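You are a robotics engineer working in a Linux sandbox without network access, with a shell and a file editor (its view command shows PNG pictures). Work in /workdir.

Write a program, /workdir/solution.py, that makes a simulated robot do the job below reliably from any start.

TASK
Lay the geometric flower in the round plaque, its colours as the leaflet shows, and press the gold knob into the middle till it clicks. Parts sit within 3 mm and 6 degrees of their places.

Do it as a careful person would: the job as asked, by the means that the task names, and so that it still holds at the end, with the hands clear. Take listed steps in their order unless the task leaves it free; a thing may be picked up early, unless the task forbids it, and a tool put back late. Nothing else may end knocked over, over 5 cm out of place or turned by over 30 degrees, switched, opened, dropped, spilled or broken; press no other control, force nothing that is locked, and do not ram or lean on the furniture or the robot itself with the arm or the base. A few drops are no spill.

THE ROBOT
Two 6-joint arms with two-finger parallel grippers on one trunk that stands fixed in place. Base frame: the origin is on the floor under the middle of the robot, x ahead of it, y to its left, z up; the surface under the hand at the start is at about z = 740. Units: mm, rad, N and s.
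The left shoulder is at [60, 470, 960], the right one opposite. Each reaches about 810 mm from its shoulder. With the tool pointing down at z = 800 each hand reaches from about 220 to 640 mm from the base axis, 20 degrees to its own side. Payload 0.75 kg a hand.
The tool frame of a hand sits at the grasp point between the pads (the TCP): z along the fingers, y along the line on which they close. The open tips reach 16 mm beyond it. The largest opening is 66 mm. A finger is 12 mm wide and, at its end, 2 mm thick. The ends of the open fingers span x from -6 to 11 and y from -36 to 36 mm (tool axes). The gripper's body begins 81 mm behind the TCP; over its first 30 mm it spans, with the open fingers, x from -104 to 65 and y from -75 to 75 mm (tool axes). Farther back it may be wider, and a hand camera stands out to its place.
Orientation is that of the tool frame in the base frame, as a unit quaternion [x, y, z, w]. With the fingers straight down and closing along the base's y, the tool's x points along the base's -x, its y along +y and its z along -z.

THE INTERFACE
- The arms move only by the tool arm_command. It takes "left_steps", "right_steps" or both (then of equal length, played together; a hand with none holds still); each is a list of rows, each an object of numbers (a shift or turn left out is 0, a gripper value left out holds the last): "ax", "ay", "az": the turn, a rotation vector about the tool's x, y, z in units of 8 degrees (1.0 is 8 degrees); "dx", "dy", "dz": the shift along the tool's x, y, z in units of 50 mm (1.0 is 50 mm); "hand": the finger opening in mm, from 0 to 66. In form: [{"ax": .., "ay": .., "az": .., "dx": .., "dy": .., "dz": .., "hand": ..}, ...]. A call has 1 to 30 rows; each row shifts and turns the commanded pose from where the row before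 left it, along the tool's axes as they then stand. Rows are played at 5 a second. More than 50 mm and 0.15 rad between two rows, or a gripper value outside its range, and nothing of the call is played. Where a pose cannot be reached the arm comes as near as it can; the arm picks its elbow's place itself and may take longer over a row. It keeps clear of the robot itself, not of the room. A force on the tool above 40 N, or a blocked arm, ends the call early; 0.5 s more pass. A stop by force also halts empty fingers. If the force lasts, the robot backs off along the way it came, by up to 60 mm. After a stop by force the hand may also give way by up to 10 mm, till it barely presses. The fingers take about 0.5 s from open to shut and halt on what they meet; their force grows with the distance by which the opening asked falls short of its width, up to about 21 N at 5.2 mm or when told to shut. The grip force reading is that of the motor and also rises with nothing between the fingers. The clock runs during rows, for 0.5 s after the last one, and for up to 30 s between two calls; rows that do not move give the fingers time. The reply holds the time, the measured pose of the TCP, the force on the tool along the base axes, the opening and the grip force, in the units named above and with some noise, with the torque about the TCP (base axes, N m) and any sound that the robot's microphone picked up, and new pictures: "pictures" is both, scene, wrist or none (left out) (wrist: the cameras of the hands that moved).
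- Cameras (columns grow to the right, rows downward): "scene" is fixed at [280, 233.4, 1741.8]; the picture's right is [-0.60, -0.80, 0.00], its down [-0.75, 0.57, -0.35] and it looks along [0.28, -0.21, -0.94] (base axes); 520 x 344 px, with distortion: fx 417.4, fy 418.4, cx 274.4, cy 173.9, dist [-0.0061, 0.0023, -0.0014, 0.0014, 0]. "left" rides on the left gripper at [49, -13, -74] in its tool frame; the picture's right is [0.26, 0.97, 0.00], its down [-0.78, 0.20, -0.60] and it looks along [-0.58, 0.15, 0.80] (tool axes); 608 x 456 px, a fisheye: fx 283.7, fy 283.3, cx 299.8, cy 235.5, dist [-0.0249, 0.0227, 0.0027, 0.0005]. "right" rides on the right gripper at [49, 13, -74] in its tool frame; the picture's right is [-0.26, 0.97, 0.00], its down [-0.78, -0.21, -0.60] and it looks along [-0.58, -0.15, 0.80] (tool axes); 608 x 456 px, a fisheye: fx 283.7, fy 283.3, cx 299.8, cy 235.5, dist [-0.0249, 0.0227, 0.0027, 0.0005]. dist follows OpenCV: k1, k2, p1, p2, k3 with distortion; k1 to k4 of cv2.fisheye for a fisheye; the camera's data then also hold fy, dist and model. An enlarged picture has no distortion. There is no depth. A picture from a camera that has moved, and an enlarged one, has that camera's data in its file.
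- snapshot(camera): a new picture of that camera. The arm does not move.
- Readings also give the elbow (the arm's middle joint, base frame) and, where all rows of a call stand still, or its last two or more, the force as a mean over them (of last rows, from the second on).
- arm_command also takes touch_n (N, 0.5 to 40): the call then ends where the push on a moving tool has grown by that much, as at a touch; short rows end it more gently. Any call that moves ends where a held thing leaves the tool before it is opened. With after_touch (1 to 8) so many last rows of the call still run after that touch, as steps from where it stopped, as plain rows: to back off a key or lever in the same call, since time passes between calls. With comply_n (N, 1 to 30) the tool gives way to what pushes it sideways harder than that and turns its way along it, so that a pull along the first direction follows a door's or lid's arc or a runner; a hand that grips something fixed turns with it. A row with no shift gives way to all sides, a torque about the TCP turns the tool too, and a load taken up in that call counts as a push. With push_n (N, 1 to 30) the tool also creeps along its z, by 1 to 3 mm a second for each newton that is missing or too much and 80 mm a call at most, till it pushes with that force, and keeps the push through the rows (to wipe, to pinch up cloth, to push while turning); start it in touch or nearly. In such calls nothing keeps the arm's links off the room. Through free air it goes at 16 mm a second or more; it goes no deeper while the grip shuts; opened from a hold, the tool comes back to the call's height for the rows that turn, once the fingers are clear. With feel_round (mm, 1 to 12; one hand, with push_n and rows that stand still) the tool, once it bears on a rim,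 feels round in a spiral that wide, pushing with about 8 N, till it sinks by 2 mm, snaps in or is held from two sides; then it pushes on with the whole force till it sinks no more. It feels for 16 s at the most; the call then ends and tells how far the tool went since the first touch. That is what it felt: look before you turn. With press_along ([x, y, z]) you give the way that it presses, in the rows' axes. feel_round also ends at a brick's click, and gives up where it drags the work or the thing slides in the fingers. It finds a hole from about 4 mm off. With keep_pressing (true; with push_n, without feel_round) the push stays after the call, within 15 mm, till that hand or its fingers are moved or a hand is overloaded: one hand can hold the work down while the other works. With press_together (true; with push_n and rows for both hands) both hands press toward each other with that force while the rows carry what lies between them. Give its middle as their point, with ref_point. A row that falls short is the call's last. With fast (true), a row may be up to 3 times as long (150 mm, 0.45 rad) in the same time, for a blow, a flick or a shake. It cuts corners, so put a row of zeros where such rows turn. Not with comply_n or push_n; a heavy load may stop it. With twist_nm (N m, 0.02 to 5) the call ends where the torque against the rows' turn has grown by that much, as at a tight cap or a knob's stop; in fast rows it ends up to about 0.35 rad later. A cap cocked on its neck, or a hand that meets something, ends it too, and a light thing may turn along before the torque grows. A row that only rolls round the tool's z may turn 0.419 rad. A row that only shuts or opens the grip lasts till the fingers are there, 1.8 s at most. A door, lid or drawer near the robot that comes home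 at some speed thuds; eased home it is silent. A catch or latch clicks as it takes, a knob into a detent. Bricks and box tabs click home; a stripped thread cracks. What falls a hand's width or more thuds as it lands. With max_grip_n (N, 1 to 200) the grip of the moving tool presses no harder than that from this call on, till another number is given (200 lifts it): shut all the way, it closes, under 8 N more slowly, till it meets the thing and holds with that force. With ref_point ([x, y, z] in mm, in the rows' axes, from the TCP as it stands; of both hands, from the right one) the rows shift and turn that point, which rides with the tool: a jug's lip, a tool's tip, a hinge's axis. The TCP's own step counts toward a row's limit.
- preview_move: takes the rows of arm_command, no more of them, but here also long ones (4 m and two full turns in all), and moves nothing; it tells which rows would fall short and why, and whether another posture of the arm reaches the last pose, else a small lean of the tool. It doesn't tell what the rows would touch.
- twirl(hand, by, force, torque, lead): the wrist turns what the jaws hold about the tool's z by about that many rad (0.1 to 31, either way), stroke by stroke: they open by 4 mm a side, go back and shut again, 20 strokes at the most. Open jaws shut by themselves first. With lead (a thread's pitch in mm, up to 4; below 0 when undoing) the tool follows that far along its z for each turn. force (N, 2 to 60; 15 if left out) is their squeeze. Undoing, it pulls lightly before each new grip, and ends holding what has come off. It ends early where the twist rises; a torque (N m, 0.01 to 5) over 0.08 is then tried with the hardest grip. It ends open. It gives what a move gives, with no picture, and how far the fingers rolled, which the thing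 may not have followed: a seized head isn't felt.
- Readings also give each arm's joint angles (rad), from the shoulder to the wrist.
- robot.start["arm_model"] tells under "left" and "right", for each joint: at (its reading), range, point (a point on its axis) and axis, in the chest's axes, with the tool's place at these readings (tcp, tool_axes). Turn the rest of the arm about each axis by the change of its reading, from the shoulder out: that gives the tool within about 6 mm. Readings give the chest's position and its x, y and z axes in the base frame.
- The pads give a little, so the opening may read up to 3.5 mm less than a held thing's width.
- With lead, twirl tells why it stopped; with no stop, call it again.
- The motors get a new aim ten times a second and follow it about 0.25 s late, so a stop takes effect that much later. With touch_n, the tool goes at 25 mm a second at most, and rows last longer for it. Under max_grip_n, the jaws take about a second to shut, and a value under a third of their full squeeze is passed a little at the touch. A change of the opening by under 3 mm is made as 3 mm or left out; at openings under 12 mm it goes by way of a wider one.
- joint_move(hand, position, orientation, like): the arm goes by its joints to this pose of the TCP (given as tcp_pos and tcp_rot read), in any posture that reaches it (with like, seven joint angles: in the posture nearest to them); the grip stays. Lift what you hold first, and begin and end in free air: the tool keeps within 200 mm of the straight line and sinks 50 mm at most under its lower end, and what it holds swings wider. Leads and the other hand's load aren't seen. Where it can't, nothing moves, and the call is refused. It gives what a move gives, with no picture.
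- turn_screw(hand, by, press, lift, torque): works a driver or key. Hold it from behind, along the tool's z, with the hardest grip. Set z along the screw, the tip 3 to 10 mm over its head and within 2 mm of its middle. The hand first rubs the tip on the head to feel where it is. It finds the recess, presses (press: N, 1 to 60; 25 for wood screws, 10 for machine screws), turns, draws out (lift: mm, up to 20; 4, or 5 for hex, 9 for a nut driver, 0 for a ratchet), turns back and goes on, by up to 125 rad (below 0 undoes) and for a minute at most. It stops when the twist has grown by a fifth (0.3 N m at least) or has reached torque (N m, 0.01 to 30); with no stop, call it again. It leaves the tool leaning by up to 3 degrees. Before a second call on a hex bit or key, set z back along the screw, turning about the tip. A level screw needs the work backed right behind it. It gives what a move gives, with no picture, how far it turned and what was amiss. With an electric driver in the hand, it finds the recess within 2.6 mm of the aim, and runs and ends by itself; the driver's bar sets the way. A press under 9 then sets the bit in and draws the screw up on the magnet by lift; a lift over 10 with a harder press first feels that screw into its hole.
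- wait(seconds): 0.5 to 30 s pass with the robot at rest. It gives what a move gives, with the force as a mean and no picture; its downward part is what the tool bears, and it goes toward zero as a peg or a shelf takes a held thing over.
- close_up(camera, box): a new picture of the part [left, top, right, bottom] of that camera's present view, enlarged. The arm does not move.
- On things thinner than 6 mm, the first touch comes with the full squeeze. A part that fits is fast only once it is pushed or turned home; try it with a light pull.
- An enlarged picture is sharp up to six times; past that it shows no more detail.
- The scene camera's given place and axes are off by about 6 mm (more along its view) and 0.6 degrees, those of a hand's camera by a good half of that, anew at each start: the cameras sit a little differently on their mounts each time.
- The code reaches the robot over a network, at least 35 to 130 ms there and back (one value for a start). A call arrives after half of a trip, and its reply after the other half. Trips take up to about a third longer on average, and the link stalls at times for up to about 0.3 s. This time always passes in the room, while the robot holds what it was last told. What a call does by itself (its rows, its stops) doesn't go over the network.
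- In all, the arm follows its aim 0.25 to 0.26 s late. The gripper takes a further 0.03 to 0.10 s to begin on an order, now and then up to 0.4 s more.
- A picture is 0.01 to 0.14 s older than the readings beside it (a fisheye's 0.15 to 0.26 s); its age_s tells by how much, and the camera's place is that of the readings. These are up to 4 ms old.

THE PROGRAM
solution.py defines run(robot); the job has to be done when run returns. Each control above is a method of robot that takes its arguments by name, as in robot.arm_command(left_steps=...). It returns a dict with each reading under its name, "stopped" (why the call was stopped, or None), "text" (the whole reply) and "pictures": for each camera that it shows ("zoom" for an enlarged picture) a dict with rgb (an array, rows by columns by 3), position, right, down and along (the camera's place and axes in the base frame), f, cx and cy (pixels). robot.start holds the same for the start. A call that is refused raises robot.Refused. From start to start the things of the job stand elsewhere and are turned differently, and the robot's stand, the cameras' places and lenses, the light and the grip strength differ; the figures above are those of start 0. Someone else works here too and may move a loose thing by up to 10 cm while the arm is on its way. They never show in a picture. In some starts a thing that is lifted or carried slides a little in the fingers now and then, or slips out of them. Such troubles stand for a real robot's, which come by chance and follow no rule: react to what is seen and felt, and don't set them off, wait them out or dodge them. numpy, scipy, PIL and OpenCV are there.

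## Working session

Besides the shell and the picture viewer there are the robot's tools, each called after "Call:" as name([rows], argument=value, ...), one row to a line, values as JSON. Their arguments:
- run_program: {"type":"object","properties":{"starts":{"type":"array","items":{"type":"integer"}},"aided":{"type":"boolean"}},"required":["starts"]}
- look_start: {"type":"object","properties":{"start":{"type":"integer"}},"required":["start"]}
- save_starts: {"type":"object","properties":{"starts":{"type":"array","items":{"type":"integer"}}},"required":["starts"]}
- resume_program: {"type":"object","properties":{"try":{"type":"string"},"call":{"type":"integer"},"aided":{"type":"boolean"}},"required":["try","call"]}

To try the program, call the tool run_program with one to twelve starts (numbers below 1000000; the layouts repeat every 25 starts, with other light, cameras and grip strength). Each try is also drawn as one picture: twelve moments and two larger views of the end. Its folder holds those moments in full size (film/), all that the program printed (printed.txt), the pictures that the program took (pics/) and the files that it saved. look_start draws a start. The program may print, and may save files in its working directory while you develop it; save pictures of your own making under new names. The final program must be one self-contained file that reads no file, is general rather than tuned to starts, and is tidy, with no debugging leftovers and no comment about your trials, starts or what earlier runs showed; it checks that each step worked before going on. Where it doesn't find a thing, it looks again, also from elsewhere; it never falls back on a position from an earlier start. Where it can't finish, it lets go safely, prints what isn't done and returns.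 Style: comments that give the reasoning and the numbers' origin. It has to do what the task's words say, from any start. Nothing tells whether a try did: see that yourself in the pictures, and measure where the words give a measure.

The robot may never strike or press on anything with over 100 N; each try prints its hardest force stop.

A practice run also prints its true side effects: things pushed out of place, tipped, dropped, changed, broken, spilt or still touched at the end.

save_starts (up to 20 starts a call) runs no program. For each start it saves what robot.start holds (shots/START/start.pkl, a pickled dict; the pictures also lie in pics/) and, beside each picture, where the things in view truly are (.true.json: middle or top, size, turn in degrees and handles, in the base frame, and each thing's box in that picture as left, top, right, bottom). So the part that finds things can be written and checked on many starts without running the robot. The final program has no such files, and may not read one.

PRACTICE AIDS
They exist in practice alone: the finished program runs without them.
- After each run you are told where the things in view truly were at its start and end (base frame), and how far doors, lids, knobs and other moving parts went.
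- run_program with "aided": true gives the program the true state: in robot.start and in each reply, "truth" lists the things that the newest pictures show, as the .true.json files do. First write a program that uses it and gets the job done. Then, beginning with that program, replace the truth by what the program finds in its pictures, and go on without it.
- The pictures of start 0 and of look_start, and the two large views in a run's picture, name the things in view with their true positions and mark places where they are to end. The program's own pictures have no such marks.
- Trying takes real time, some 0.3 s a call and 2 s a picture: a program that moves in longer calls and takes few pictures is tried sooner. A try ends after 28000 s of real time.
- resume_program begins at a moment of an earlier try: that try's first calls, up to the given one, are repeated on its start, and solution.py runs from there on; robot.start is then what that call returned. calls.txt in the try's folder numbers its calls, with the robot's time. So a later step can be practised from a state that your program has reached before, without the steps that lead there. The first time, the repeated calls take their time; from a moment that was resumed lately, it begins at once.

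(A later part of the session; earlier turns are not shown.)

View /workdir/runs/066_start162/film.png

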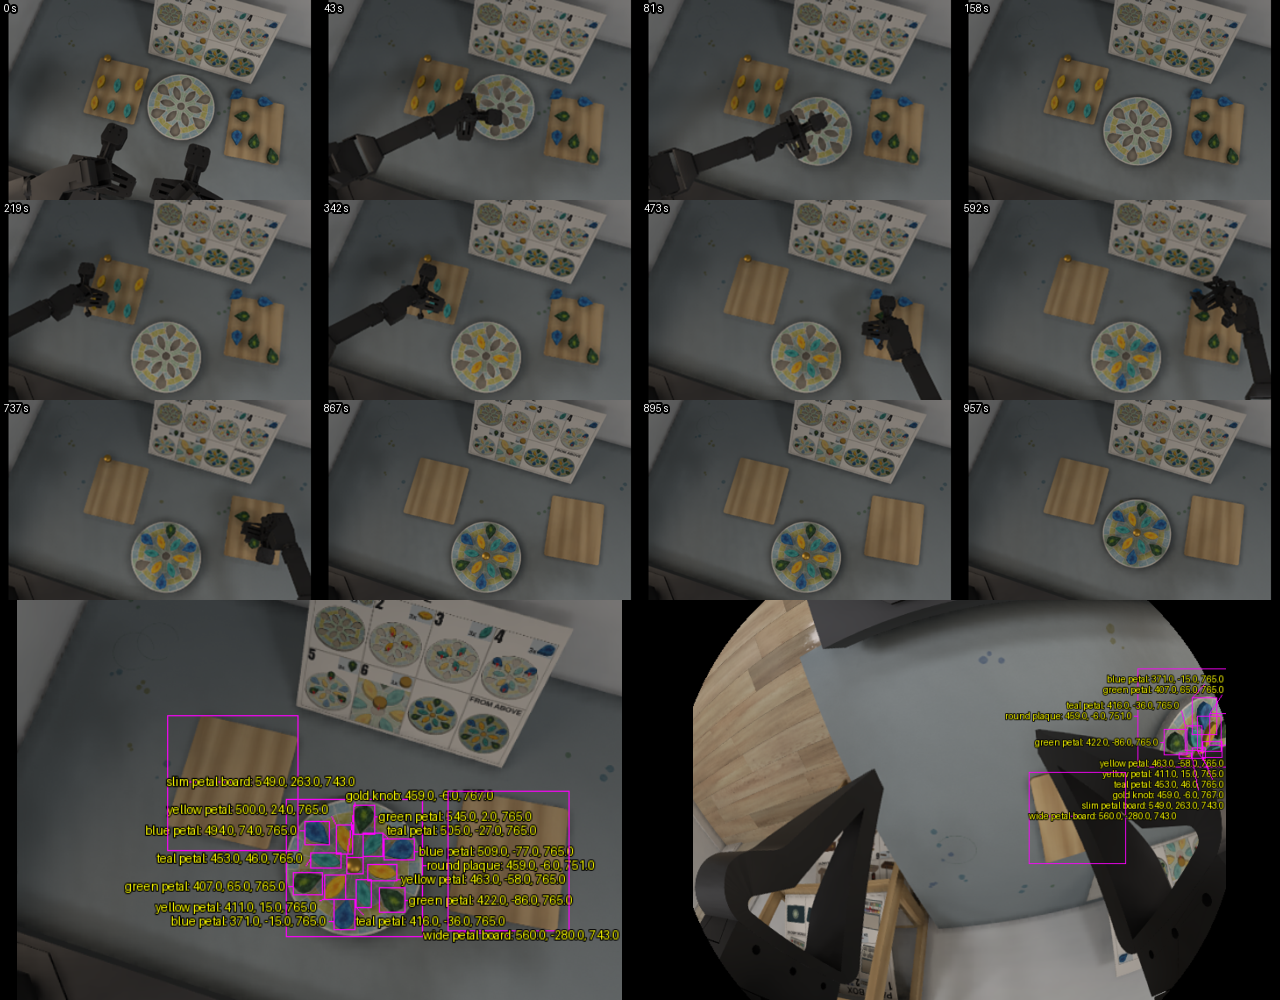

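View /workdir/runs/066_start183/film.png

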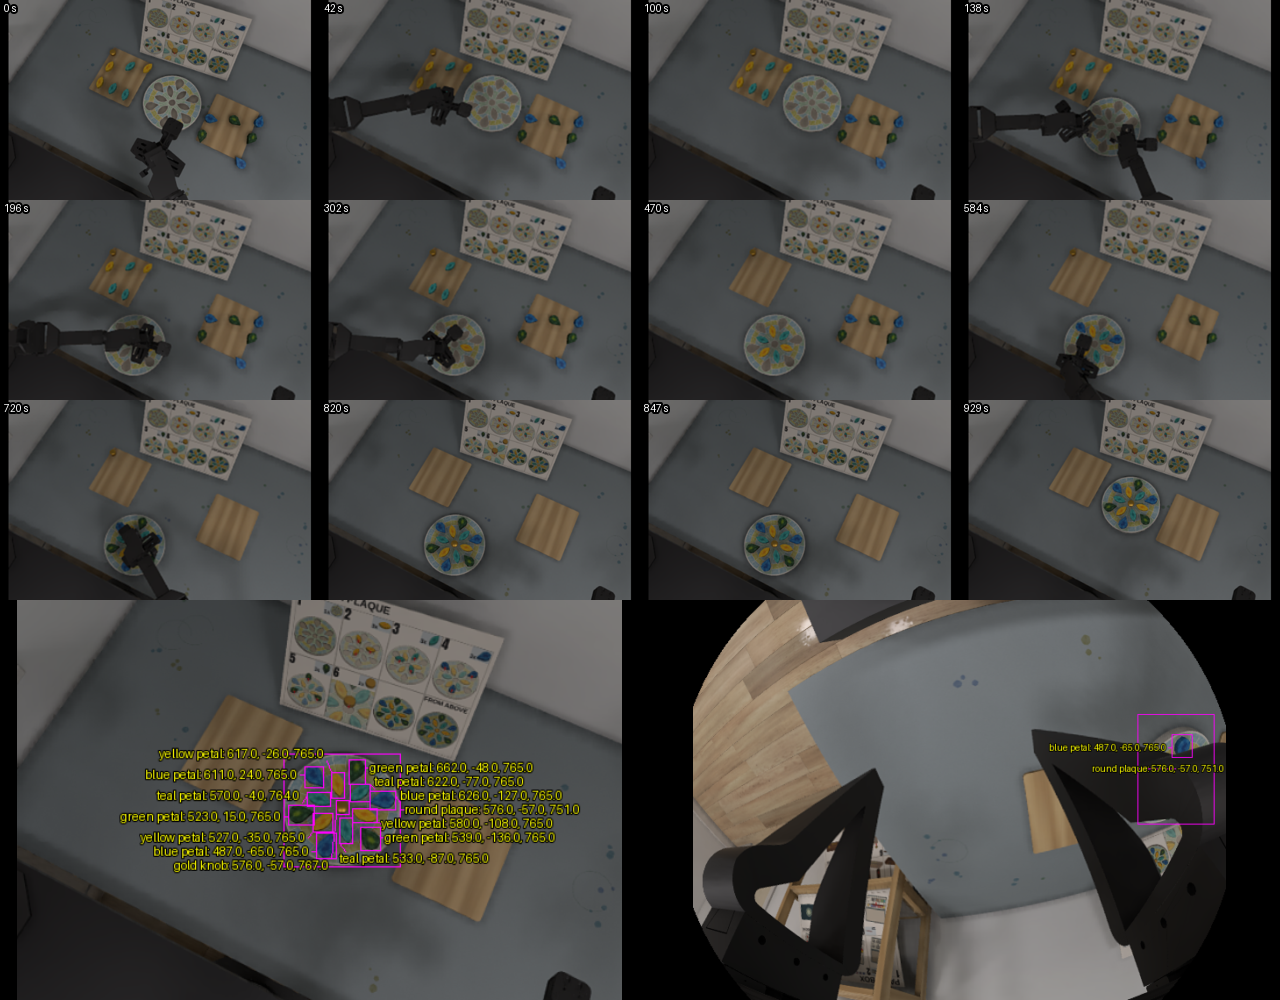

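Call:
run_program(starts=[165,166,167,168,169,170,171,172,173,174,175,176])

```text
start 165: the program ran to its end; ended at 947 s after 621 calls; force stops 0; side effects: none; picture: runs/067_start165/film.png
truly, at the start (base frame, mm): round plaque middle [540.0, 0.0, 751.0], turned 175.0 degrees; yellow petal middle [478.0, 319.0, 754.0], turned 7.0 degrees; teal petal middle [478.0, 255.0, 754.0], turned -5.0 degrees; yellow petal middle [579.0, 303.0, 754.0], turned -41.0 degrees; teal petal middle [478.0, 191.0, 754.0], turned 3.0 degrees; yellow petal middle [564.0, 191.0, 754.0], turned -2.0 degrees; teal petal middle [639.0, 320.0, 754.0], turned 80.0 degrees; blue petal middle [512.0, -197.0, 754.0], turned 120.0 degrees; green petal middle [497.0, -267.0, 754.0], turned 175.0 degrees; blue petal middle [587.0, -371.0, 754.0], turned -141.0 degrees; green petal middle [461.0, -361.0, 754.0], turned -150.0 degrees; blue petal middle [660.0, -221.0, 754.0], turned -11.0 degrees; green petal middle [583.0, -268.0, 754.0], turned 4.0 degrees; gold knob middle [632.0, 201.0, 756.0], turned 34.0 degrees; slim petal board middle [548.0, 255.0, 743.0], turned -90.0 degrees
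truly, at the end (base frame, mm): round plaque middle [529.0, -1.0, 751.0], turned 174.0 degrees; yellow petal middle [549.0, -48.0, 765.0], turned -68.0 degrees; teal petal middle [580.0, -7.0, 765.0], turned 174.0 degrees; yellow petal middle [559.0, 40.0, 765.0], turned 55.0 degrees; teal petal middle [497.0, -43.0, 765.0], turned -125.0 degrees; yellow petal middle [476.0, 4.0, 765.0], turned 173.0 degrees; teal petal middle [507.0, 46.0, 765.0], turned -66.0 degrees; blue petal middle [599.0, -53.0, 765.0], turned -36.0 degrees; green petal middle [458.0, 50.0, 765.0], turned 144.0 degrees; blue petal middle [538.0, 86.0, 765.0], turned 84.0 degrees; green petal middle [608.0, 34.0, 765.0], turned 24.0 degrees; blue petal middle [448.0, -37.0, 765.0], turned -156.0 degrees; green petal middle [519.0, -88.0, 765.0], turned -96.0 degrees; gold knob middle [529.0, -1.0, 767.0], turned -15.0 degrees; wide petal board middle [542.0, -267.0, 743.0], turned -90.0 degrees
Looking again: a hand fell short of its way
The flower is laid and the knob has clicked.

start 166: the program ran to its end; ended at 928 s after 577 calls; force stops 0; side effects: none; picture: runs/067_start166/film.png
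truly, at the start (base frame, mm): round plaque middle [543.0, -48.0, 751.0], turned -88.0 degrees; yellow petal middle [387.0, 326.0, 748.0], turned 123.0 degrees; teal petal middle [478.0, 205.0, 754.0], turned -5.0 degrees; yellow petal middle [481.0, 310.0, 753.0], turned 170.0 degrees; teal petal middle [478.0, 141.0, 754.0], turned 3.0 degrees; yellow petal middle [577.0, 152.0, 754.0], turned -26.0 degrees; teal petal middle [564.0, 205.0, 754.0], turned 4.0 degrees; blue petal middle [512.0, -284.0, 754.0], turned 88.0 degrees; green petal middle [673.0, -272.0, 753.0], turned -179.0 degrees; blue petal middle [460.0, -254.0, 754.0], turned -86.0 degrees; green petal middle [421.0, -370.0, 753.0], turned -25.0 degrees; blue petal middle [543.0, -356.0, 754.0], turned -20.0 degrees; green petal middle [675.0, -407.0, 752.0], turned 120.0 degrees; gold knob middle [659.0, 213.0, 756.0], turned 108.0 degrees; wide petal board middle [548.0, -315.0, 743.0], turned -90.0 degrees; slim petal board middle [548.0, 205.0, 743.0], turned -90.0 degrees
truly, at the end (base frame, mm): round plaque middle [534.0, -48.0, 751.0], turned -89.0 degrees; yellow petal middle [535.0, -100.0, 765.0], turned 91.0 degrees; teal petal middle [579.0, -73.0, 765.0], turned -29.0 degrees; yellow petal middle [578.0, -21.0, 765.0], turned -147.0 degrees; teal petal middle [489.0, -75.0, 765.0], turned -149.0 degrees; yellow petal middle [488.0, -23.0, 765.0], turned -28.0 degrees; teal petal middle [532.0, 3.0, 765.0], turned 91.0 degrees; blue petal middle [579.0, -123.0, 765.0], turned -59.0 degrees; green petal middle [491.0, -126.0, 765.0], turned -119.0 degrees; blue petal middle [576.0, 29.0, 765.0], turned 61.0 degrees; green petal middle [488.0, 27.0, 765.0], turned 121.0 degrees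; blue petal middle [446.0, -50.0, 765.0], turned -178.0 degrees; green petal middle [621.0, -46.0, 764.0], turned 1.0 degrees; gold knob middle [534.0, -48.0, 767.0], turned 56.0 degrees; wide petal board middle [548.0, -315.0, 743.0], turned -90.0 degrees
The flower is laid and the knob has clicked.

start 167: the program ran to its end; ended at 933 s after 615 calls; force stops 0; side effects: none; picture: runs/067_start167/film.png
truly, at the start (base frame, mm): round plaque middle [554.0, 42.0, 751.0], turned -84.0 degrees; yellow petal middle [478.0, 369.0, 754.0], turned 7.0 degrees; teal petal middle [484.0, 299.0, 754.0], turned 71.0 degrees; yellow petal middle [647.0, 346.0, 754.0], turned 178.0 degrees; teal petal middle [478.0, 241.0, 754.0], turned 3.0 degrees; yellow petal middle [543.0, 243.0, 754.0], turned -105.0 degrees; teal petal middle [564.0, 305.0, 754.0], turned 4.0 degrees; blue petal middle [476.0, -141.0, 754.0], turned -86.0 degrees; green petal middle [671.0, -176.0, 752.0], turned 109.0 degrees; blue petal middle [589.0, -151.0, 754.0], turned -8.0 degrees; green petal middle [505.0, -309.0, 754.0], turned 103.0 degrees; blue petal middle [613.0, -261.0, 754.0], turned 171.0 degrees; green petal middle [487.0, -207.0, 754.0], turned 171.0 degrees; gold knob middle [572.0, 352.0, 756.0], turned 158.0 degrees; wide petal board middle [548.0, -215.0, 743.0], turned -90.0 degrees; slim petal board middle [548.0, 305.0, 743.0], turned -90.0 degrees
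truly, at the end (base frame, mm): round plaque middle [542.0, 39.0, 751.0], turned -81.0 degrees; yellow petal middle [549.0, -12.0, 765.0], turned -81.0 degrees; teal petal middle [589.0, 21.0, 765.0], turned 157.0 degrees; yellow petal middle [492.0, 58.0, 765.0], turned 158.0 degrees; teal petal middle [500.0, 7.0, 765.0], turned -140.0 degrees; yellow petal middle [581.0, 72.0, 765.0], turned -140.0 degrees; teal petal middle [533.0, 91.0, 765.0], turned -81.0 degrees; blue petal middle [596.0, -28.0, 765.0], turned -51.0 degrees; green petal middle [509.0, -42.0, 765.0], turned -111.0 degrees; blue petal middle [573.0, 121.0, 765.0], turned 69.0 degrees; green petal middle [627.0, 53.0, 765.0], turned 9.0 degrees; blue petal middle [455.0, 25.0, 765.0], turned -171.0 degrees; green petal middle [486.0, 107.0, 765.0], turned 129.0 degrees; gold knob middle [542.0, 39.0, 767.0], turned 81.0 degrees; slim petal board middle [548.0, 305.0, 743.0], turned -90.0 degrees
The flower is laid and the knob has clicked.

start 168: the program ran to its end; ended at 894 s after 562 calls; force stops 0; side effects: none; picture: runs/067_start168/film.png
truly, at the start (base frame, mm): round plaque middle [552.0, 43.0, 751.0], turned -90.0 degrees; yellow petal middle [469.0, 360.0, 754.0], turned 11.0 degrees; teal petal middle [473.0, 296.0, 754.0], turned -1.0 degrees; yellow petal middle [600.0, 383.0, 754.0], turned 92.0 degrees; teal petal middle [477.0, 233.0, 754.0], turned 7.0 degrees; yellow petal middle [620.0, 215.0, 754.0], turned 119.0 degrees; teal petal middle [564.0, 311.0, 754.0], turned 40.0 degrees; blue petal middle [672.0, -154.0, 752.0], turned 93.0 degrees; green petal middle [469.0, -167.0, 754.0], turned 100.0 degrees; blue petal middle [541.0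, -143.0, 754.0], turned 25.0 degrees; green petal middle [524.0, -286.0, 754.0], turned 42.0 degrees; blue petal middle [650.0, -325.0, 754.0], turned 149.0 degrees; green petal middle [600.0, -257.0, 754.0], turned -167.0 degrees; gold knob middle [548.0, 250.0, 756.0], turned -89.0 degrees; wide petal board middle [549.0, -233.0, 743.0], turned -88.0 degrees; slim petal board middle [543.0, 301.0, 743.0], turned -86.0 degrees
truly, at the end (base frame, mm): round plaque middle [547.0, 43.0, 751.0], turned -88.0 degrees; yellow petal middle [548.0, -9.0, 765.0], turned -88.0 degrees; teal petal middle [592.0, 19.0, 765.0], turned -30.0 degrees; yellow petal middle [590.0, 70.0, 765.0], turned 32.0 degrees; teal petal middle [502.0, 16.0, 765.0], turned -148.0 degrees; yellow petal middle [500.0, 68.0, 765.0], turned -30.0 degrees; teal petal middle [545.0, 95.0, 765.0], turned -88.0 degrees; blue petal middle [458.0, 40.0, 765.0], turned -178.0 degrees; green petal middle [500.0, 118.0, 764.0], turned 122.0 degrees; blue petal middle [588.0, 120.0, 765.0], turned 62.0 degrees; green petal middle [634.0, 46.0, 765.0], turned 2.0 degrees; blue petal middle [592.0, -31.0, 765.0], turned -58.0 degrees; green petal middle [504.0, -34.0, 765.0], turned -118.0 degrees; gold knob middle [547.0, 43.0, 767.0], turned -125.0 degrees; slim petal board middle [543.0, 301.0, 743.0], turned -86.0 degrees
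The flower is laid and the knob has clicked.

start 169: the program ran to its end; ended at 859 s after 559 calls; force stops 0; side effects: none; picture: runs/067_start169/film.png
truly, at the start (base frame, mm): round plaque middle [558.0, -5.0, 751.0], turned -90.0 degrees; yellow petal middle [473.0, 321.0, 754.0], turned 77.0 degrees; teal petal middle [478.0, 242.0, 754.0], turned 3.0 degrees; yellow petal middle [593.0, 325.0, 754.0], turned -35.0 degrees; teal petal middle [487.0, 179.0, 754.0], turned 11.0 degrees; yellow petal middle [551.0, 251.0, 754.0], turned -140.0 degrees; teal petal middle [648.0, 250.0, 754.0], turned -61.0 degrees; blue petal middle [485.0, -178.0, 754.0], turned 129.0 degrees; green petal middle [472.0, -279.0, 754.0], turned -126.0 degrees; blue petal middle [670.0, -256.0, 752.0], turned 104.0 degrees; green petal middle [473.0, -368.0, 754.0], turned 68.0 degrees; blue petal middle [589.0, -329.0, 754.0], turned 180.0 degrees; green petal middle [595.0, -225.0, 754.0], turned -51.0 degrees; gold knob middle [615.0, 150.0, 754.0], turned 20.0 degrees; wide petal board middle [546.0, -266.0, 743.0], turned -88.0 degrees; slim petal board middle [548.0, 252.0, 743.0], turned -82.0 degrees
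truly, at the end (base frame, mm): round plaque middle [546.0, -5.0, 751.0], turned -93.0 degrees; yellow petal middle [543.0, -57.0, 765.0], turned -93.0 degrees; teal petal middle [589.0, -34.0, 765.0], turned -34.0 degrees; yellow petal middle [502.0, 23.0, 764.0], turned 147.0 degrees; teal petal middle [499.0, -28.0, 765.0], turned -153.0 degrees; yellow petal middle [592.0, 18.0, 765.0], turned -152.0 degrees; teal petal middle [548.0, 47.0, 765.0], turned 87.0 degrees; blue petal middle [586.0, -83.0, 765.0], turned -63.0 degrees; green petal middle [506.0, 73.0, 765.0], turned 117.0 degrees; blue petal middle [594.0, 69.0, 765.0], turned 57.0 degrees; green petal middle [633.0, -10.0, 765.0], turned -3.0 degrees; blue petal middle [458.0, -1.0, 765.0], turned 177.0 degrees; green petal middle [498.0, -79.0, 765.0], turned -123.0 degrees; gold knob middle [546.0, -5.0, 767.0], turned 29.0 degrees; wide petal board middle [546.0, -266.0, 743.0], turned -88.0 degrees
The flower is laid and the knob has clicked.

start 170: the program ran to its end; ended at 926 s after 578 calls; force stops 0; side effects: none; picture: runs/067_start170/film.png
truly, at the start (base frame, mm): round plaque middle [558.0, -5.0, 751.0], turned -90.0 degrees; yellow petal middle [462.0, 350.0, 754.0], turned 80.0 degrees; teal petal middle [478.0, 255.0, 754.0], turned -5.0 degrees; yellow petal middle [557.0, 360.0, 754.0], turned -101.0 degrees; teal petal middle [478.0, 191.0, 754.0], turned 3.0 degrees; yellow petal middle [633.0, 331.0, 754.0], turned 94.0 degrees; teal petal middle [548.0, 215.0, 754.0], turned -52.0 degrees; blue petal middle [549.0, -183.0, 754.0], turned 97.0 degrees; green petal middle [434.0, -346.0, 754.0], turned -77.0 degrees; blue petal middle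 [668.0, -319.0, 754.0], turned -29.0 degrees; green petal middle [524.0, -267.0, 754.0], turned 96.0 degrees; blue petal middle [556.0, -346.0, 754.0], turned -102.0 degrees; green petal middle [670.0, -194.0, 752.0], turned 121.0 degrees; gold knob middle [619.0, 158.0, 756.0], turned -74.0 degrees; wide petal board middle [548.0, -265.0, 743.0], turned -90.0 degrees
truly, at the end (base frame, mm): round plaque middle [546.0, -5.0, 751.0], turned -90.0 degrees; yellow petal middle [546.0, -57.0, 765.0], turned 90.0 degrees; teal petal middle [591.0, -30.0, 765.0], turned 149.0 degrees; yellow petal middle [590.0, 21.0, 765.0], turned -148.0 degrees; teal petal middle [501.0, -30.0, 765.0], turned -150.0 degrees; yellow petal middle [501.0, 21.0, 765.0], turned -30.0 degrees; teal petal middle [546.0, 47.0, 765.0], turned 90.0 degrees; blue petal middle [590.0, -80.0, 765.0], turned -60.0 degrees; green petal middle [633.0, -4.0, 765.0], turned 0.0 degrees; blue petal middle [459.0, -5.0, 765.0], turned -179.0 degrees; green petal middle [502.0, 71.0, 765.0], turned 120.0 degrees; blue petal middle [590.0, 72.0, 765.0], turned 60.0 degrees; green petal middle [502.0, -81.0, 765.0], turned -120.0 degrees; gold knob middle [546.0, -5.0, 767.0], turned -63.0 degrees; wide petal board middle [547.0, -265.0, 743.0], turned -90.0 degrees
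The flower is laid and the knob has clicked.

start 171: the program ran to its end; ended at 1064 s after 703 calls; force stops 0; side effects: none; picture: runs/067_start171/film.png
truly, at the start (base frame, mm): round plaque middle [586.0, -50.0, 751.0], turned -89.0 degrees; yellow petal middle [480.0, 268.0, 754.0], turned 7.0 degrees; teal petal middle [481.0, 204.0, 754.0], turned -5.0 degrees; yellow petal middle [551.0, 304.0, 754.0], turned 175.0 degrees; teal petal middle [481.0, 140.0, 754.0], turned 3.0 degrees; yellow petal middle [674.0, 234.0, 752.0], turned -87.0 degrees; teal petal middle [562.0, 189.0, 754.0], turned -17.0 degrees; blue petal middle [511.0, -234.0, 754.0], turned -84.0 degrees; green petal middle [669.0, -294.0, 753.0], turned -58.0 degrees; blue petal middle [589.0, -251.0, 754.0], turned -8.0 degrees; green petal middle [503.0, -379.0, 754.0], turned 3.0 degrees; blue petal middle [645.0, -376.0, 754.0], turned 119.0 degrees; green petal middle [502.0, -316.0, 754.0], turned -175.0 degrees; gold knob middle [650.0, 112.0, 756.0], turned 128.0 degrees; slim petal board middle [551.0, 205.0, 743.0], turned -90.0 degrees
truly, at the end (base frame, mm): round plaque middle [579.0, -49.0, 751.0], turned -91.0 degrees; yellow petal middle [577.0, -101.0, 765.0], turned 89.0 degrees; teal petal middle [622.0, -75.0, 765.0], turned 149.0 degrees; yellow petal middle [623.0, -24.0, 765.0], turned -149.0 degrees; teal petal middle [532.0, -75.0, 765.0], turned -149.0 degrees; yellow petal middle [533.0, -23.0, 765.0], turned -31.0 degrees; teal petal middle [578.0, 3.0, 765.0], turned -91.0 degrees; blue petal middle [623.0, 26.0, 765.0], turned 59.0 degrees; green petal middle [533.0, -125.0, 765.0], turned -121.0 degrees; blue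 petal middle [621.0, -125.0, 765.0], turned -61.0 degrees; green petal middle [665.0, -50.0, 765.0], turned -1.0 degrees; blue petal middle [490.0, -48.0, 764.0], turned 179.0 degrees; green petal middle [535.0, 27.0, 765.0], turned 119.0 degrees; gold knob middle [579.0, -49.0, 767.0], turned 140.0 degrees; wide petal board middle [548.0, -315.0, 743.0], turned -90.0 degrees
Looking again: stopped in row 6 (left hand): the held thing left the tool; the commanded pose is now the measured one
Looking again: a gold knob or something beside it is under a finger
The flower is laid and the knob has clicked.

start 172: the program ran to its end; ended at 844 s after 559 calls; force stops 0; side effects: none; picture: runs/067_start172/film.png
truly, at the start (base frame, mm): round plaque middle [574.0, 52.0, 751.0], turned 90.0 degrees; yellow petal middle [474.0, 371.0, 754.0], turned 10.0 degrees; teal petal middle [478.0, 307.0, 754.0], turned -2.0 degrees; yellow petal middle [650.0, 402.0, 754.0], turned 57.0 degrees; teal petal middle [482.0, 243.0, 754.0], turned 6.0 degrees; yellow petal middle [537.0, 347.0, 754.0], turned -75.0 degrees; teal petal middle [640.0, 332.0, 754.0], turned 154.0 degrees; blue petal middle [506.0, -128.0, 754.0], turned 86.0 degrees; green petal middle [503.0, -215.0, 754.0], turned 175.0 degrees; blue petal middle [630.0, -134.0, 754.0], turned 15.0 degrees; green petal middle [490.0, -327.0, 752.0], turned 143.0 degrees; blue petal middle [564.0, -288.0, 754.0], turned -81.0 degrees; green petal middle [640.0, -276.0, 754.0], turned -18.0 degrees; gold knob middle [636.0, 252.0, 756.0], turned -156.0 degrees; slim petal board middle [548.0, 311.0, 743.0], turned -87.0 degrees; wide petal board middle [548.0, -215.0, 743.0], turned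 -90.0 degrees
truly, at the end (base frame, mm): round plaque middle [557.0, 50.0, 751.0], turned 91.0 degrees; yellow petal middle [557.0, -2.0, 765.0], turned -89.0 degrees; teal petal middle [601.0, 25.0, 765.0], turned -30.0 degrees; yellow petal middle [510.0, 75.0, 765.0], turned 150.0 degrees; teal petal middle [511.0, 23.0, 765.0], turned -148.0 degrees; yellow petal middle [600.0, 76.0, 765.0], turned -148.0 degrees; teal petal middle [555.0, 102.0, 765.0], turned 91.0 degrees; blue petal middle [469.0, 48.0, 765.0], turned -179.0 degrees; green petal middle [513.0, -27.0, 765.0], turned -119.0 degrees; blue petal middle [599.0, 126.0, 765.0], turned 61.0 degrees; green petal middle [643.0, 51.0, 765.0], turned 1.0 degrees; blue petal middle [601.0, -26.0, 765.0], turned -59.0 degrees; green petal middle [511.0, 125.0, 765.0], turned 121.0 degrees; gold knob middle [557.0, 50.0, 767.0], turned 174.0 degrees
The flower is laid and the knob has clicked.

start 173: the program ran to its end; ended at 861 s after 576 calls; force stops 0; side effects: none; picture: runs/067_start173/film.png
truly, at the start (base frame, mm): round plaque middle [558.0, 45.0, 751.0], turned -90.0 degrees; yellow petal middle [381.0, 402.0, 748.0], turned 166.0 degrees; teal petal middle [478.0, 305.0, 754.0], turned -5.0 degrees; yellow petal middle [621.0, 359.0, 754.0], turned -7.0 degrees; teal petal middle [478.0, 241.0, 754.0], turned 3.0 degrees; yellow petal middle [511.0, 411.0, 753.0], turned 161.0 degrees; teal petal middle [578.0, 300.0, 754.0], turned 177.0 degrees; blue petal middle [498.0, -126.0, 754.0], turned 155.0 degrees; green petal middle [499.0, -213.0, 754.0], turned 177.0 degrees; blue petal middle [631.0, -157.0, 754.0], turned 0.0 degrees; green petal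 middle [502.0, -277.0, 754.0], turned 5.0 degrees; blue petal middle [674.0, -307.0, 752.0], turned 136.0 degrees; green petal middle [615.0, -218.0, 754.0], turned 173.0 degrees; gold knob middle [563.0, 198.0, 755.0], turned -171.0 degrees; slim petal board middle [548.0, 305.0, 743.0], turned -90.0 degrees; wide petal board middle [544.0, -211.0, 743.0], turned -88.0 degrees
truly, at the end (base frame, mm): round plaque middle [544.0, 42.0, 751.0], turned -89.0 degrees; yellow petal middle [544.0, -10.0, 765.0], turned 91.0 degrees; teal petal middle [589.0, 17.0, 765.0], turned -31.0 degrees; yellow petal middle [498.0, 67.0, 765.0], turned -29.0 degrees; teal petal middle [499.0, 16.0, 765.0], turned -148.0 degrees; yellow petal middle [588.0, 69.0, 765.0], turned 32.0 degrees; teal petal middle [543.0, 94.0, 765.0], turned 91.0 degrees; blue petal middle [589.0, -33.0, 765.0], turned -59.0 degrees; green petal middle [499.0, 117.0, 765.0], turned 121.0 degrees; blue petal middle [587.0, 118.0, 765.0], turned 61.0 degrees; green petal middle [631.0, 43.0, 765.0], turned 1.0 degrees; blue petal middle [456.0, 40.0, 765.0], turned -179.0 degrees; green petal middle [501.0, -34.0, 765.0], turned -119.0 degrees; gold knob middle [544.0, 42.0, 767.0], turned -150.0 degrees; slim petal board middle [548.0, 305.0, 743.0], turned -90.0 degrees
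The flower is laid and the knob has clicked.

start 174: the program ran to its end; ended at 878 s after 577 calls; force stops 0; side effects: none; picture: runs/067_start174/film.png
truly, at the start (base frame, mm): round plaque middle [521.0, 0.0, 751.0], turned -88.0 degrees; yellow petal middle [472.0, 329.0, 754.0], turned 141.0 degrees; teal petal middle [478.0, 255.0, 754.0], turned -5.0 degrees; yellow petal middle [575.0, 344.0, 754.0], turned 87.0 degrees; teal petal middle [478.0, 191.0, 754.0], turned 3.0 degrees; yellow petal middle [657.0, 205.0, 754.0], turned 158.0 degrees; teal petal middle [564.0, 255.0, 754.0], turned 4.0 degrees; blue petal middle [567.0, -343.0, 754.0], turned -95.0 degrees; green petal middle [640.0, -201.0, 754.0], turned -98.0 degrees; blue petal middle [460.0, -211.0, 754.0], turned 84.0 degrees; green petal middle [490.0, -278.0, 754.0], turned -14.0 degrees; blue petal middle [654.0, -342.0, 753.0], turned -67.0 degrees; green petal middle [574.0, -261.0, 754.0], turned 2.0 degrees; gold knob middle [670.0, 255.0, 755.0], turned 94.0 degrees; wide petal board middle [533.0, -260.0, 743.0], turned -92.0 degrees; slim petal board middle [548.0, 255.0, 743.0], turned -90.0 degrees
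truly, at the end (base frame, mm): round plaque middle [516.0, 0.0, 751.0], turned -88.0 degrees; yellow petal middle [517.0, -51.0, 765.0], turned -88.0 degrees; teal petal middle [561.0, -24.0, 765.0], turned -28.0 degrees; yellow petal middle [559.0, 28.0, 765.0], turned 33.0 degrees; teal petal middle [472.0, -27.0, 765.0], turned -147.0 degrees; yellow petal middle [469.0, 25.0, 765.0], turned 152.0 degrees; teal petal middle [513.0, 53.0, 765.0], turned -88.0 degrees; blue petal middle [428.0, -3.0, 765.0], turned -178.0 degrees; green petal middle [474.0, -77.0, 765.0], turned -118.0 degrees; blue petal middle [562.0, -73.0, 765.0], turned -58.0 degrees; green petal middle [603.0, 4.0, 765.0], turned 2.0 degrees; blue petal middle [556.0, 78.0, 765.0], turned 62.0 degrees; green petal middle [468.0, 75.0, 764.0], turned 122.0 degrees; gold knob middle [516.0, 0.0, 767.0], turned 37.0 degrees; wide petal board middle [533.0, -260.0, 743.0], turned -92.0 degrees
The flower is laid and the knob has clicked.

start 175: the program ran to its end; ended at 840 s after 547 calls; force stops 0; side effects: none; picture: runs/067_start175/film.png
truly, at the start (base frame, mm): round plaque middle [558.0, -5.0, 751.0], turned -90.0 degrees; yellow petal middle [479.0, 334.0, 754.0], turned 2.0 degrees; teal petal middle [474.0, 270.0, 754.0], turned -10.0 degrees; yellow petal middle [625.0, 314.0, 754.0], turned -158.0 degrees; teal petal middle [468.0, 206.0, 754.0], turned -2.0 degrees; yellow petal middle [653.0, 242.0, 754.0], turned 95.0 degrees; teal petal middle [641.0, 158.0, 754.0], turned -172.0 degrees; blue petal middle [475.0, -181.0, 754.0], turned -151.0 degrees; green petal middle [520.0, -277.0, 754.0], turned -88.0 degrees; blue petal middle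 [589.0, -201.0, 754.0], turned -8.0 degrees; green petal middle [493.0, -360.0, 754.0], turned -129.0 degrees; blue petal middle [621.0, -378.0, 752.0], turned 101.0 degrees; green petal middle [663.0, -243.0, 754.0], turned -127.0 degrees; gold knob middle [579.0, 258.0, 756.0], turned 131.0 degrees; wide petal board middle [548.0, -265.0, 743.0], turned -90.0 degrees
truly, at the end (base frame, mm): round plaque middle [551.0, -5.0, 751.0], turned -92.0 degrees; yellow petal middle [549.0, -56.0, 765.0], turned -92.0 degrees; teal petal middle [594.0, -32.0, 765.0], turned -33.0 degrees; yellow petal middle [596.0, 20.0, 765.0], turned -150.0 degrees; teal petal middle [505.0, -29.0, 765.0], turned -151.0 degrees; yellow petal middle [506.0, 23.0, 764.0], turned -32.0 degrees; teal petal middle [552.0, 48.0, 765.0], turned 88.0 degrees; blue petal middle [592.0, -82.0, 765.0], turned -62.0 degrees; green petal middle [509.0, 73.0, 765.0], turned 118.0 degrees; blue petal middle [463.0, -2.0, 765.0], turned 178.0 degrees; green petal middle [638.0, -7.0, 765.0], turned -2.0 degrees; blue petal middle [597.0, 70.0, 765.0], turned 58.0 degrees; green petal middle [504.0, -79.0, 765.0], turned -122.0 degrees; gold knob middle [551.0, -5.0, 767.0], turned 94.0 degrees; slim petal board middle [543.0, 264.0, 743.0], turned -95.0 degrees; wide petal board middle [548.0, -265.0, 743.0], turned -90.0 degrees
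The flower is laid and the knob has clicked.

start 176: the program ran to its end; ended at 801 s after 538 calls; force stops 8, the hardest at 46 N; side effects: none; picture: runs/067_start176/film.png
truly, at the start (base frame, mm): round plaque middle [508.0, -46.0, 751.0], turned -89.0 degrees; yellow petal middle [475.0, 295.0, 754.0], turned -152.0 degrees; teal petal middle [478.0, 205.0, 754.0], turned -5.0 degrees; yellow petal middle [638.0, 180.0, 754.0], turned -151.0 degrees; teal petal middle [478.0, 141.0, 754.0], turned 3.0 degrees; yellow petal middle [549.0, 199.0, 754.0], turned -42.0 degrees; teal petal middle [563.0, 284.0, 754.0], turned 147.0 degrees; blue petal middle [469.0, -250.0, 754.0], turned 26.0 degrees; green petal middle [441.0, -377.0, 753.0], turned 85.0 degrees; blue petal middle [594.0, -240.0, 754.0], turned -5.0 degrees; green petal middle [541.0, -398.0, 754.0], turned 44.0 degrees; blue petal middle [587.0, -307.0, 754.0], turned -108.0 degrees; green petal middle [674.0, -338.0, 754.0], turned -133.0 degrees; gold knob middle [639.0, 257.0, 756.0], turned -69.0 degrees; slim petal board middle [548.0, 205.0, 743.0], turned -90.0 degrees; wide petal board middle [557.0, -306.0, 743.0], turned -87.0 degrees
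truly, at the end (base frame, mm): round plaque middle [498.0, -45.0, 751.0], turned -92.0 degrees; yellow petal middle [496.0, -97.0, 765.0], turned 88.0 degrees; teal petal middle [478.0, 205.0, 754.0], turned -5.0 degrees; yellow petal middle [296.0, 128.0, 749.0], turned 179.0 degrees; teal petal middle [478.0, 141.0, 754.0], turned 3.0 degrees; yellow petal middle [543.0, -20.0, 765.0], turned 30.0 degrees; teal petal middle [563.0, 284.0, 754.0], turned 147.0 degrees; blue petal middle [469.0, -250.0, 754.0], turned 26.0 degrees; green petal middle [441.0, -377.0, 753.0], turned 85.0 degrees; blue petal middle [594.0, -240.0, 754.0], turned -5.0 degrees; green petal middle [541.0, -398.0, 754.0], turned 44.0 degrees; blue petal middle [587.0, -307.0, 754.0], turned -108.0 degrees; green petal middle [674.0, -338.0, 754.0], turned -133.0 degrees; gold knob middle [639.0, 257.0, 756.0], turned -69.0 degrees; wide petal board middle [557.0, -306.0, 743.0], turned -87.0 degrees
Looking again: a hand fell short of its way
Looking again: a hand fell short of its way
Looking again: stopped in row 4 (left hand): the force on the tool passed its limit at 42 N (the readings are from after the stop); the commanded pose is now the measured one
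Looking again: stopped in row 5 (left hand): the force on the tool passed its limit at 43 N (the readings are from after the stop); the commanded pose is now the measured one
Looking again: stopped in row 5 (left hand): the force on the tool passed its limit at 41 N (the readings are from after the stop); the commanded pose is now the measured one
Looking again: stopped in row 3 (left hand): the force on the tool passed its limit at 46 N (the readings are from after the stop); the commanded pose is now the measured one
Looking again: stopped in row 4 (left hand): the force on the tool passed its limit at 43 N (the readings are from after the stop); the commanded pose is now the measured one
Looking again: stopped in row 3 (left hand): the force on the tool passed its limit at 46 N (the readings are from after the stop); the commanded pose is now the measured one
Looking again: stopped in row 2 (left hand): the force on the tool passed its limit at 42 N (the readings are from after the stop); the commanded pose is now the measured one
Looking again: stopped in row 3 (left hand): the force on the tool passed its limit at 44 N (the readings are from after the stop); the commanded pose is now the measured one
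Giving up: stopped in row 3 (left hand): the force on the tool passed its limit at 44 N (the readings are from after the stop); the commanded pose is now the measured one
Not laid: yellow petal, teal petal, teal petal, teal petal, blue petal, blue petal, blue petal, green petal, green petal, green petal, gold knob
The knob has not clicked.
```

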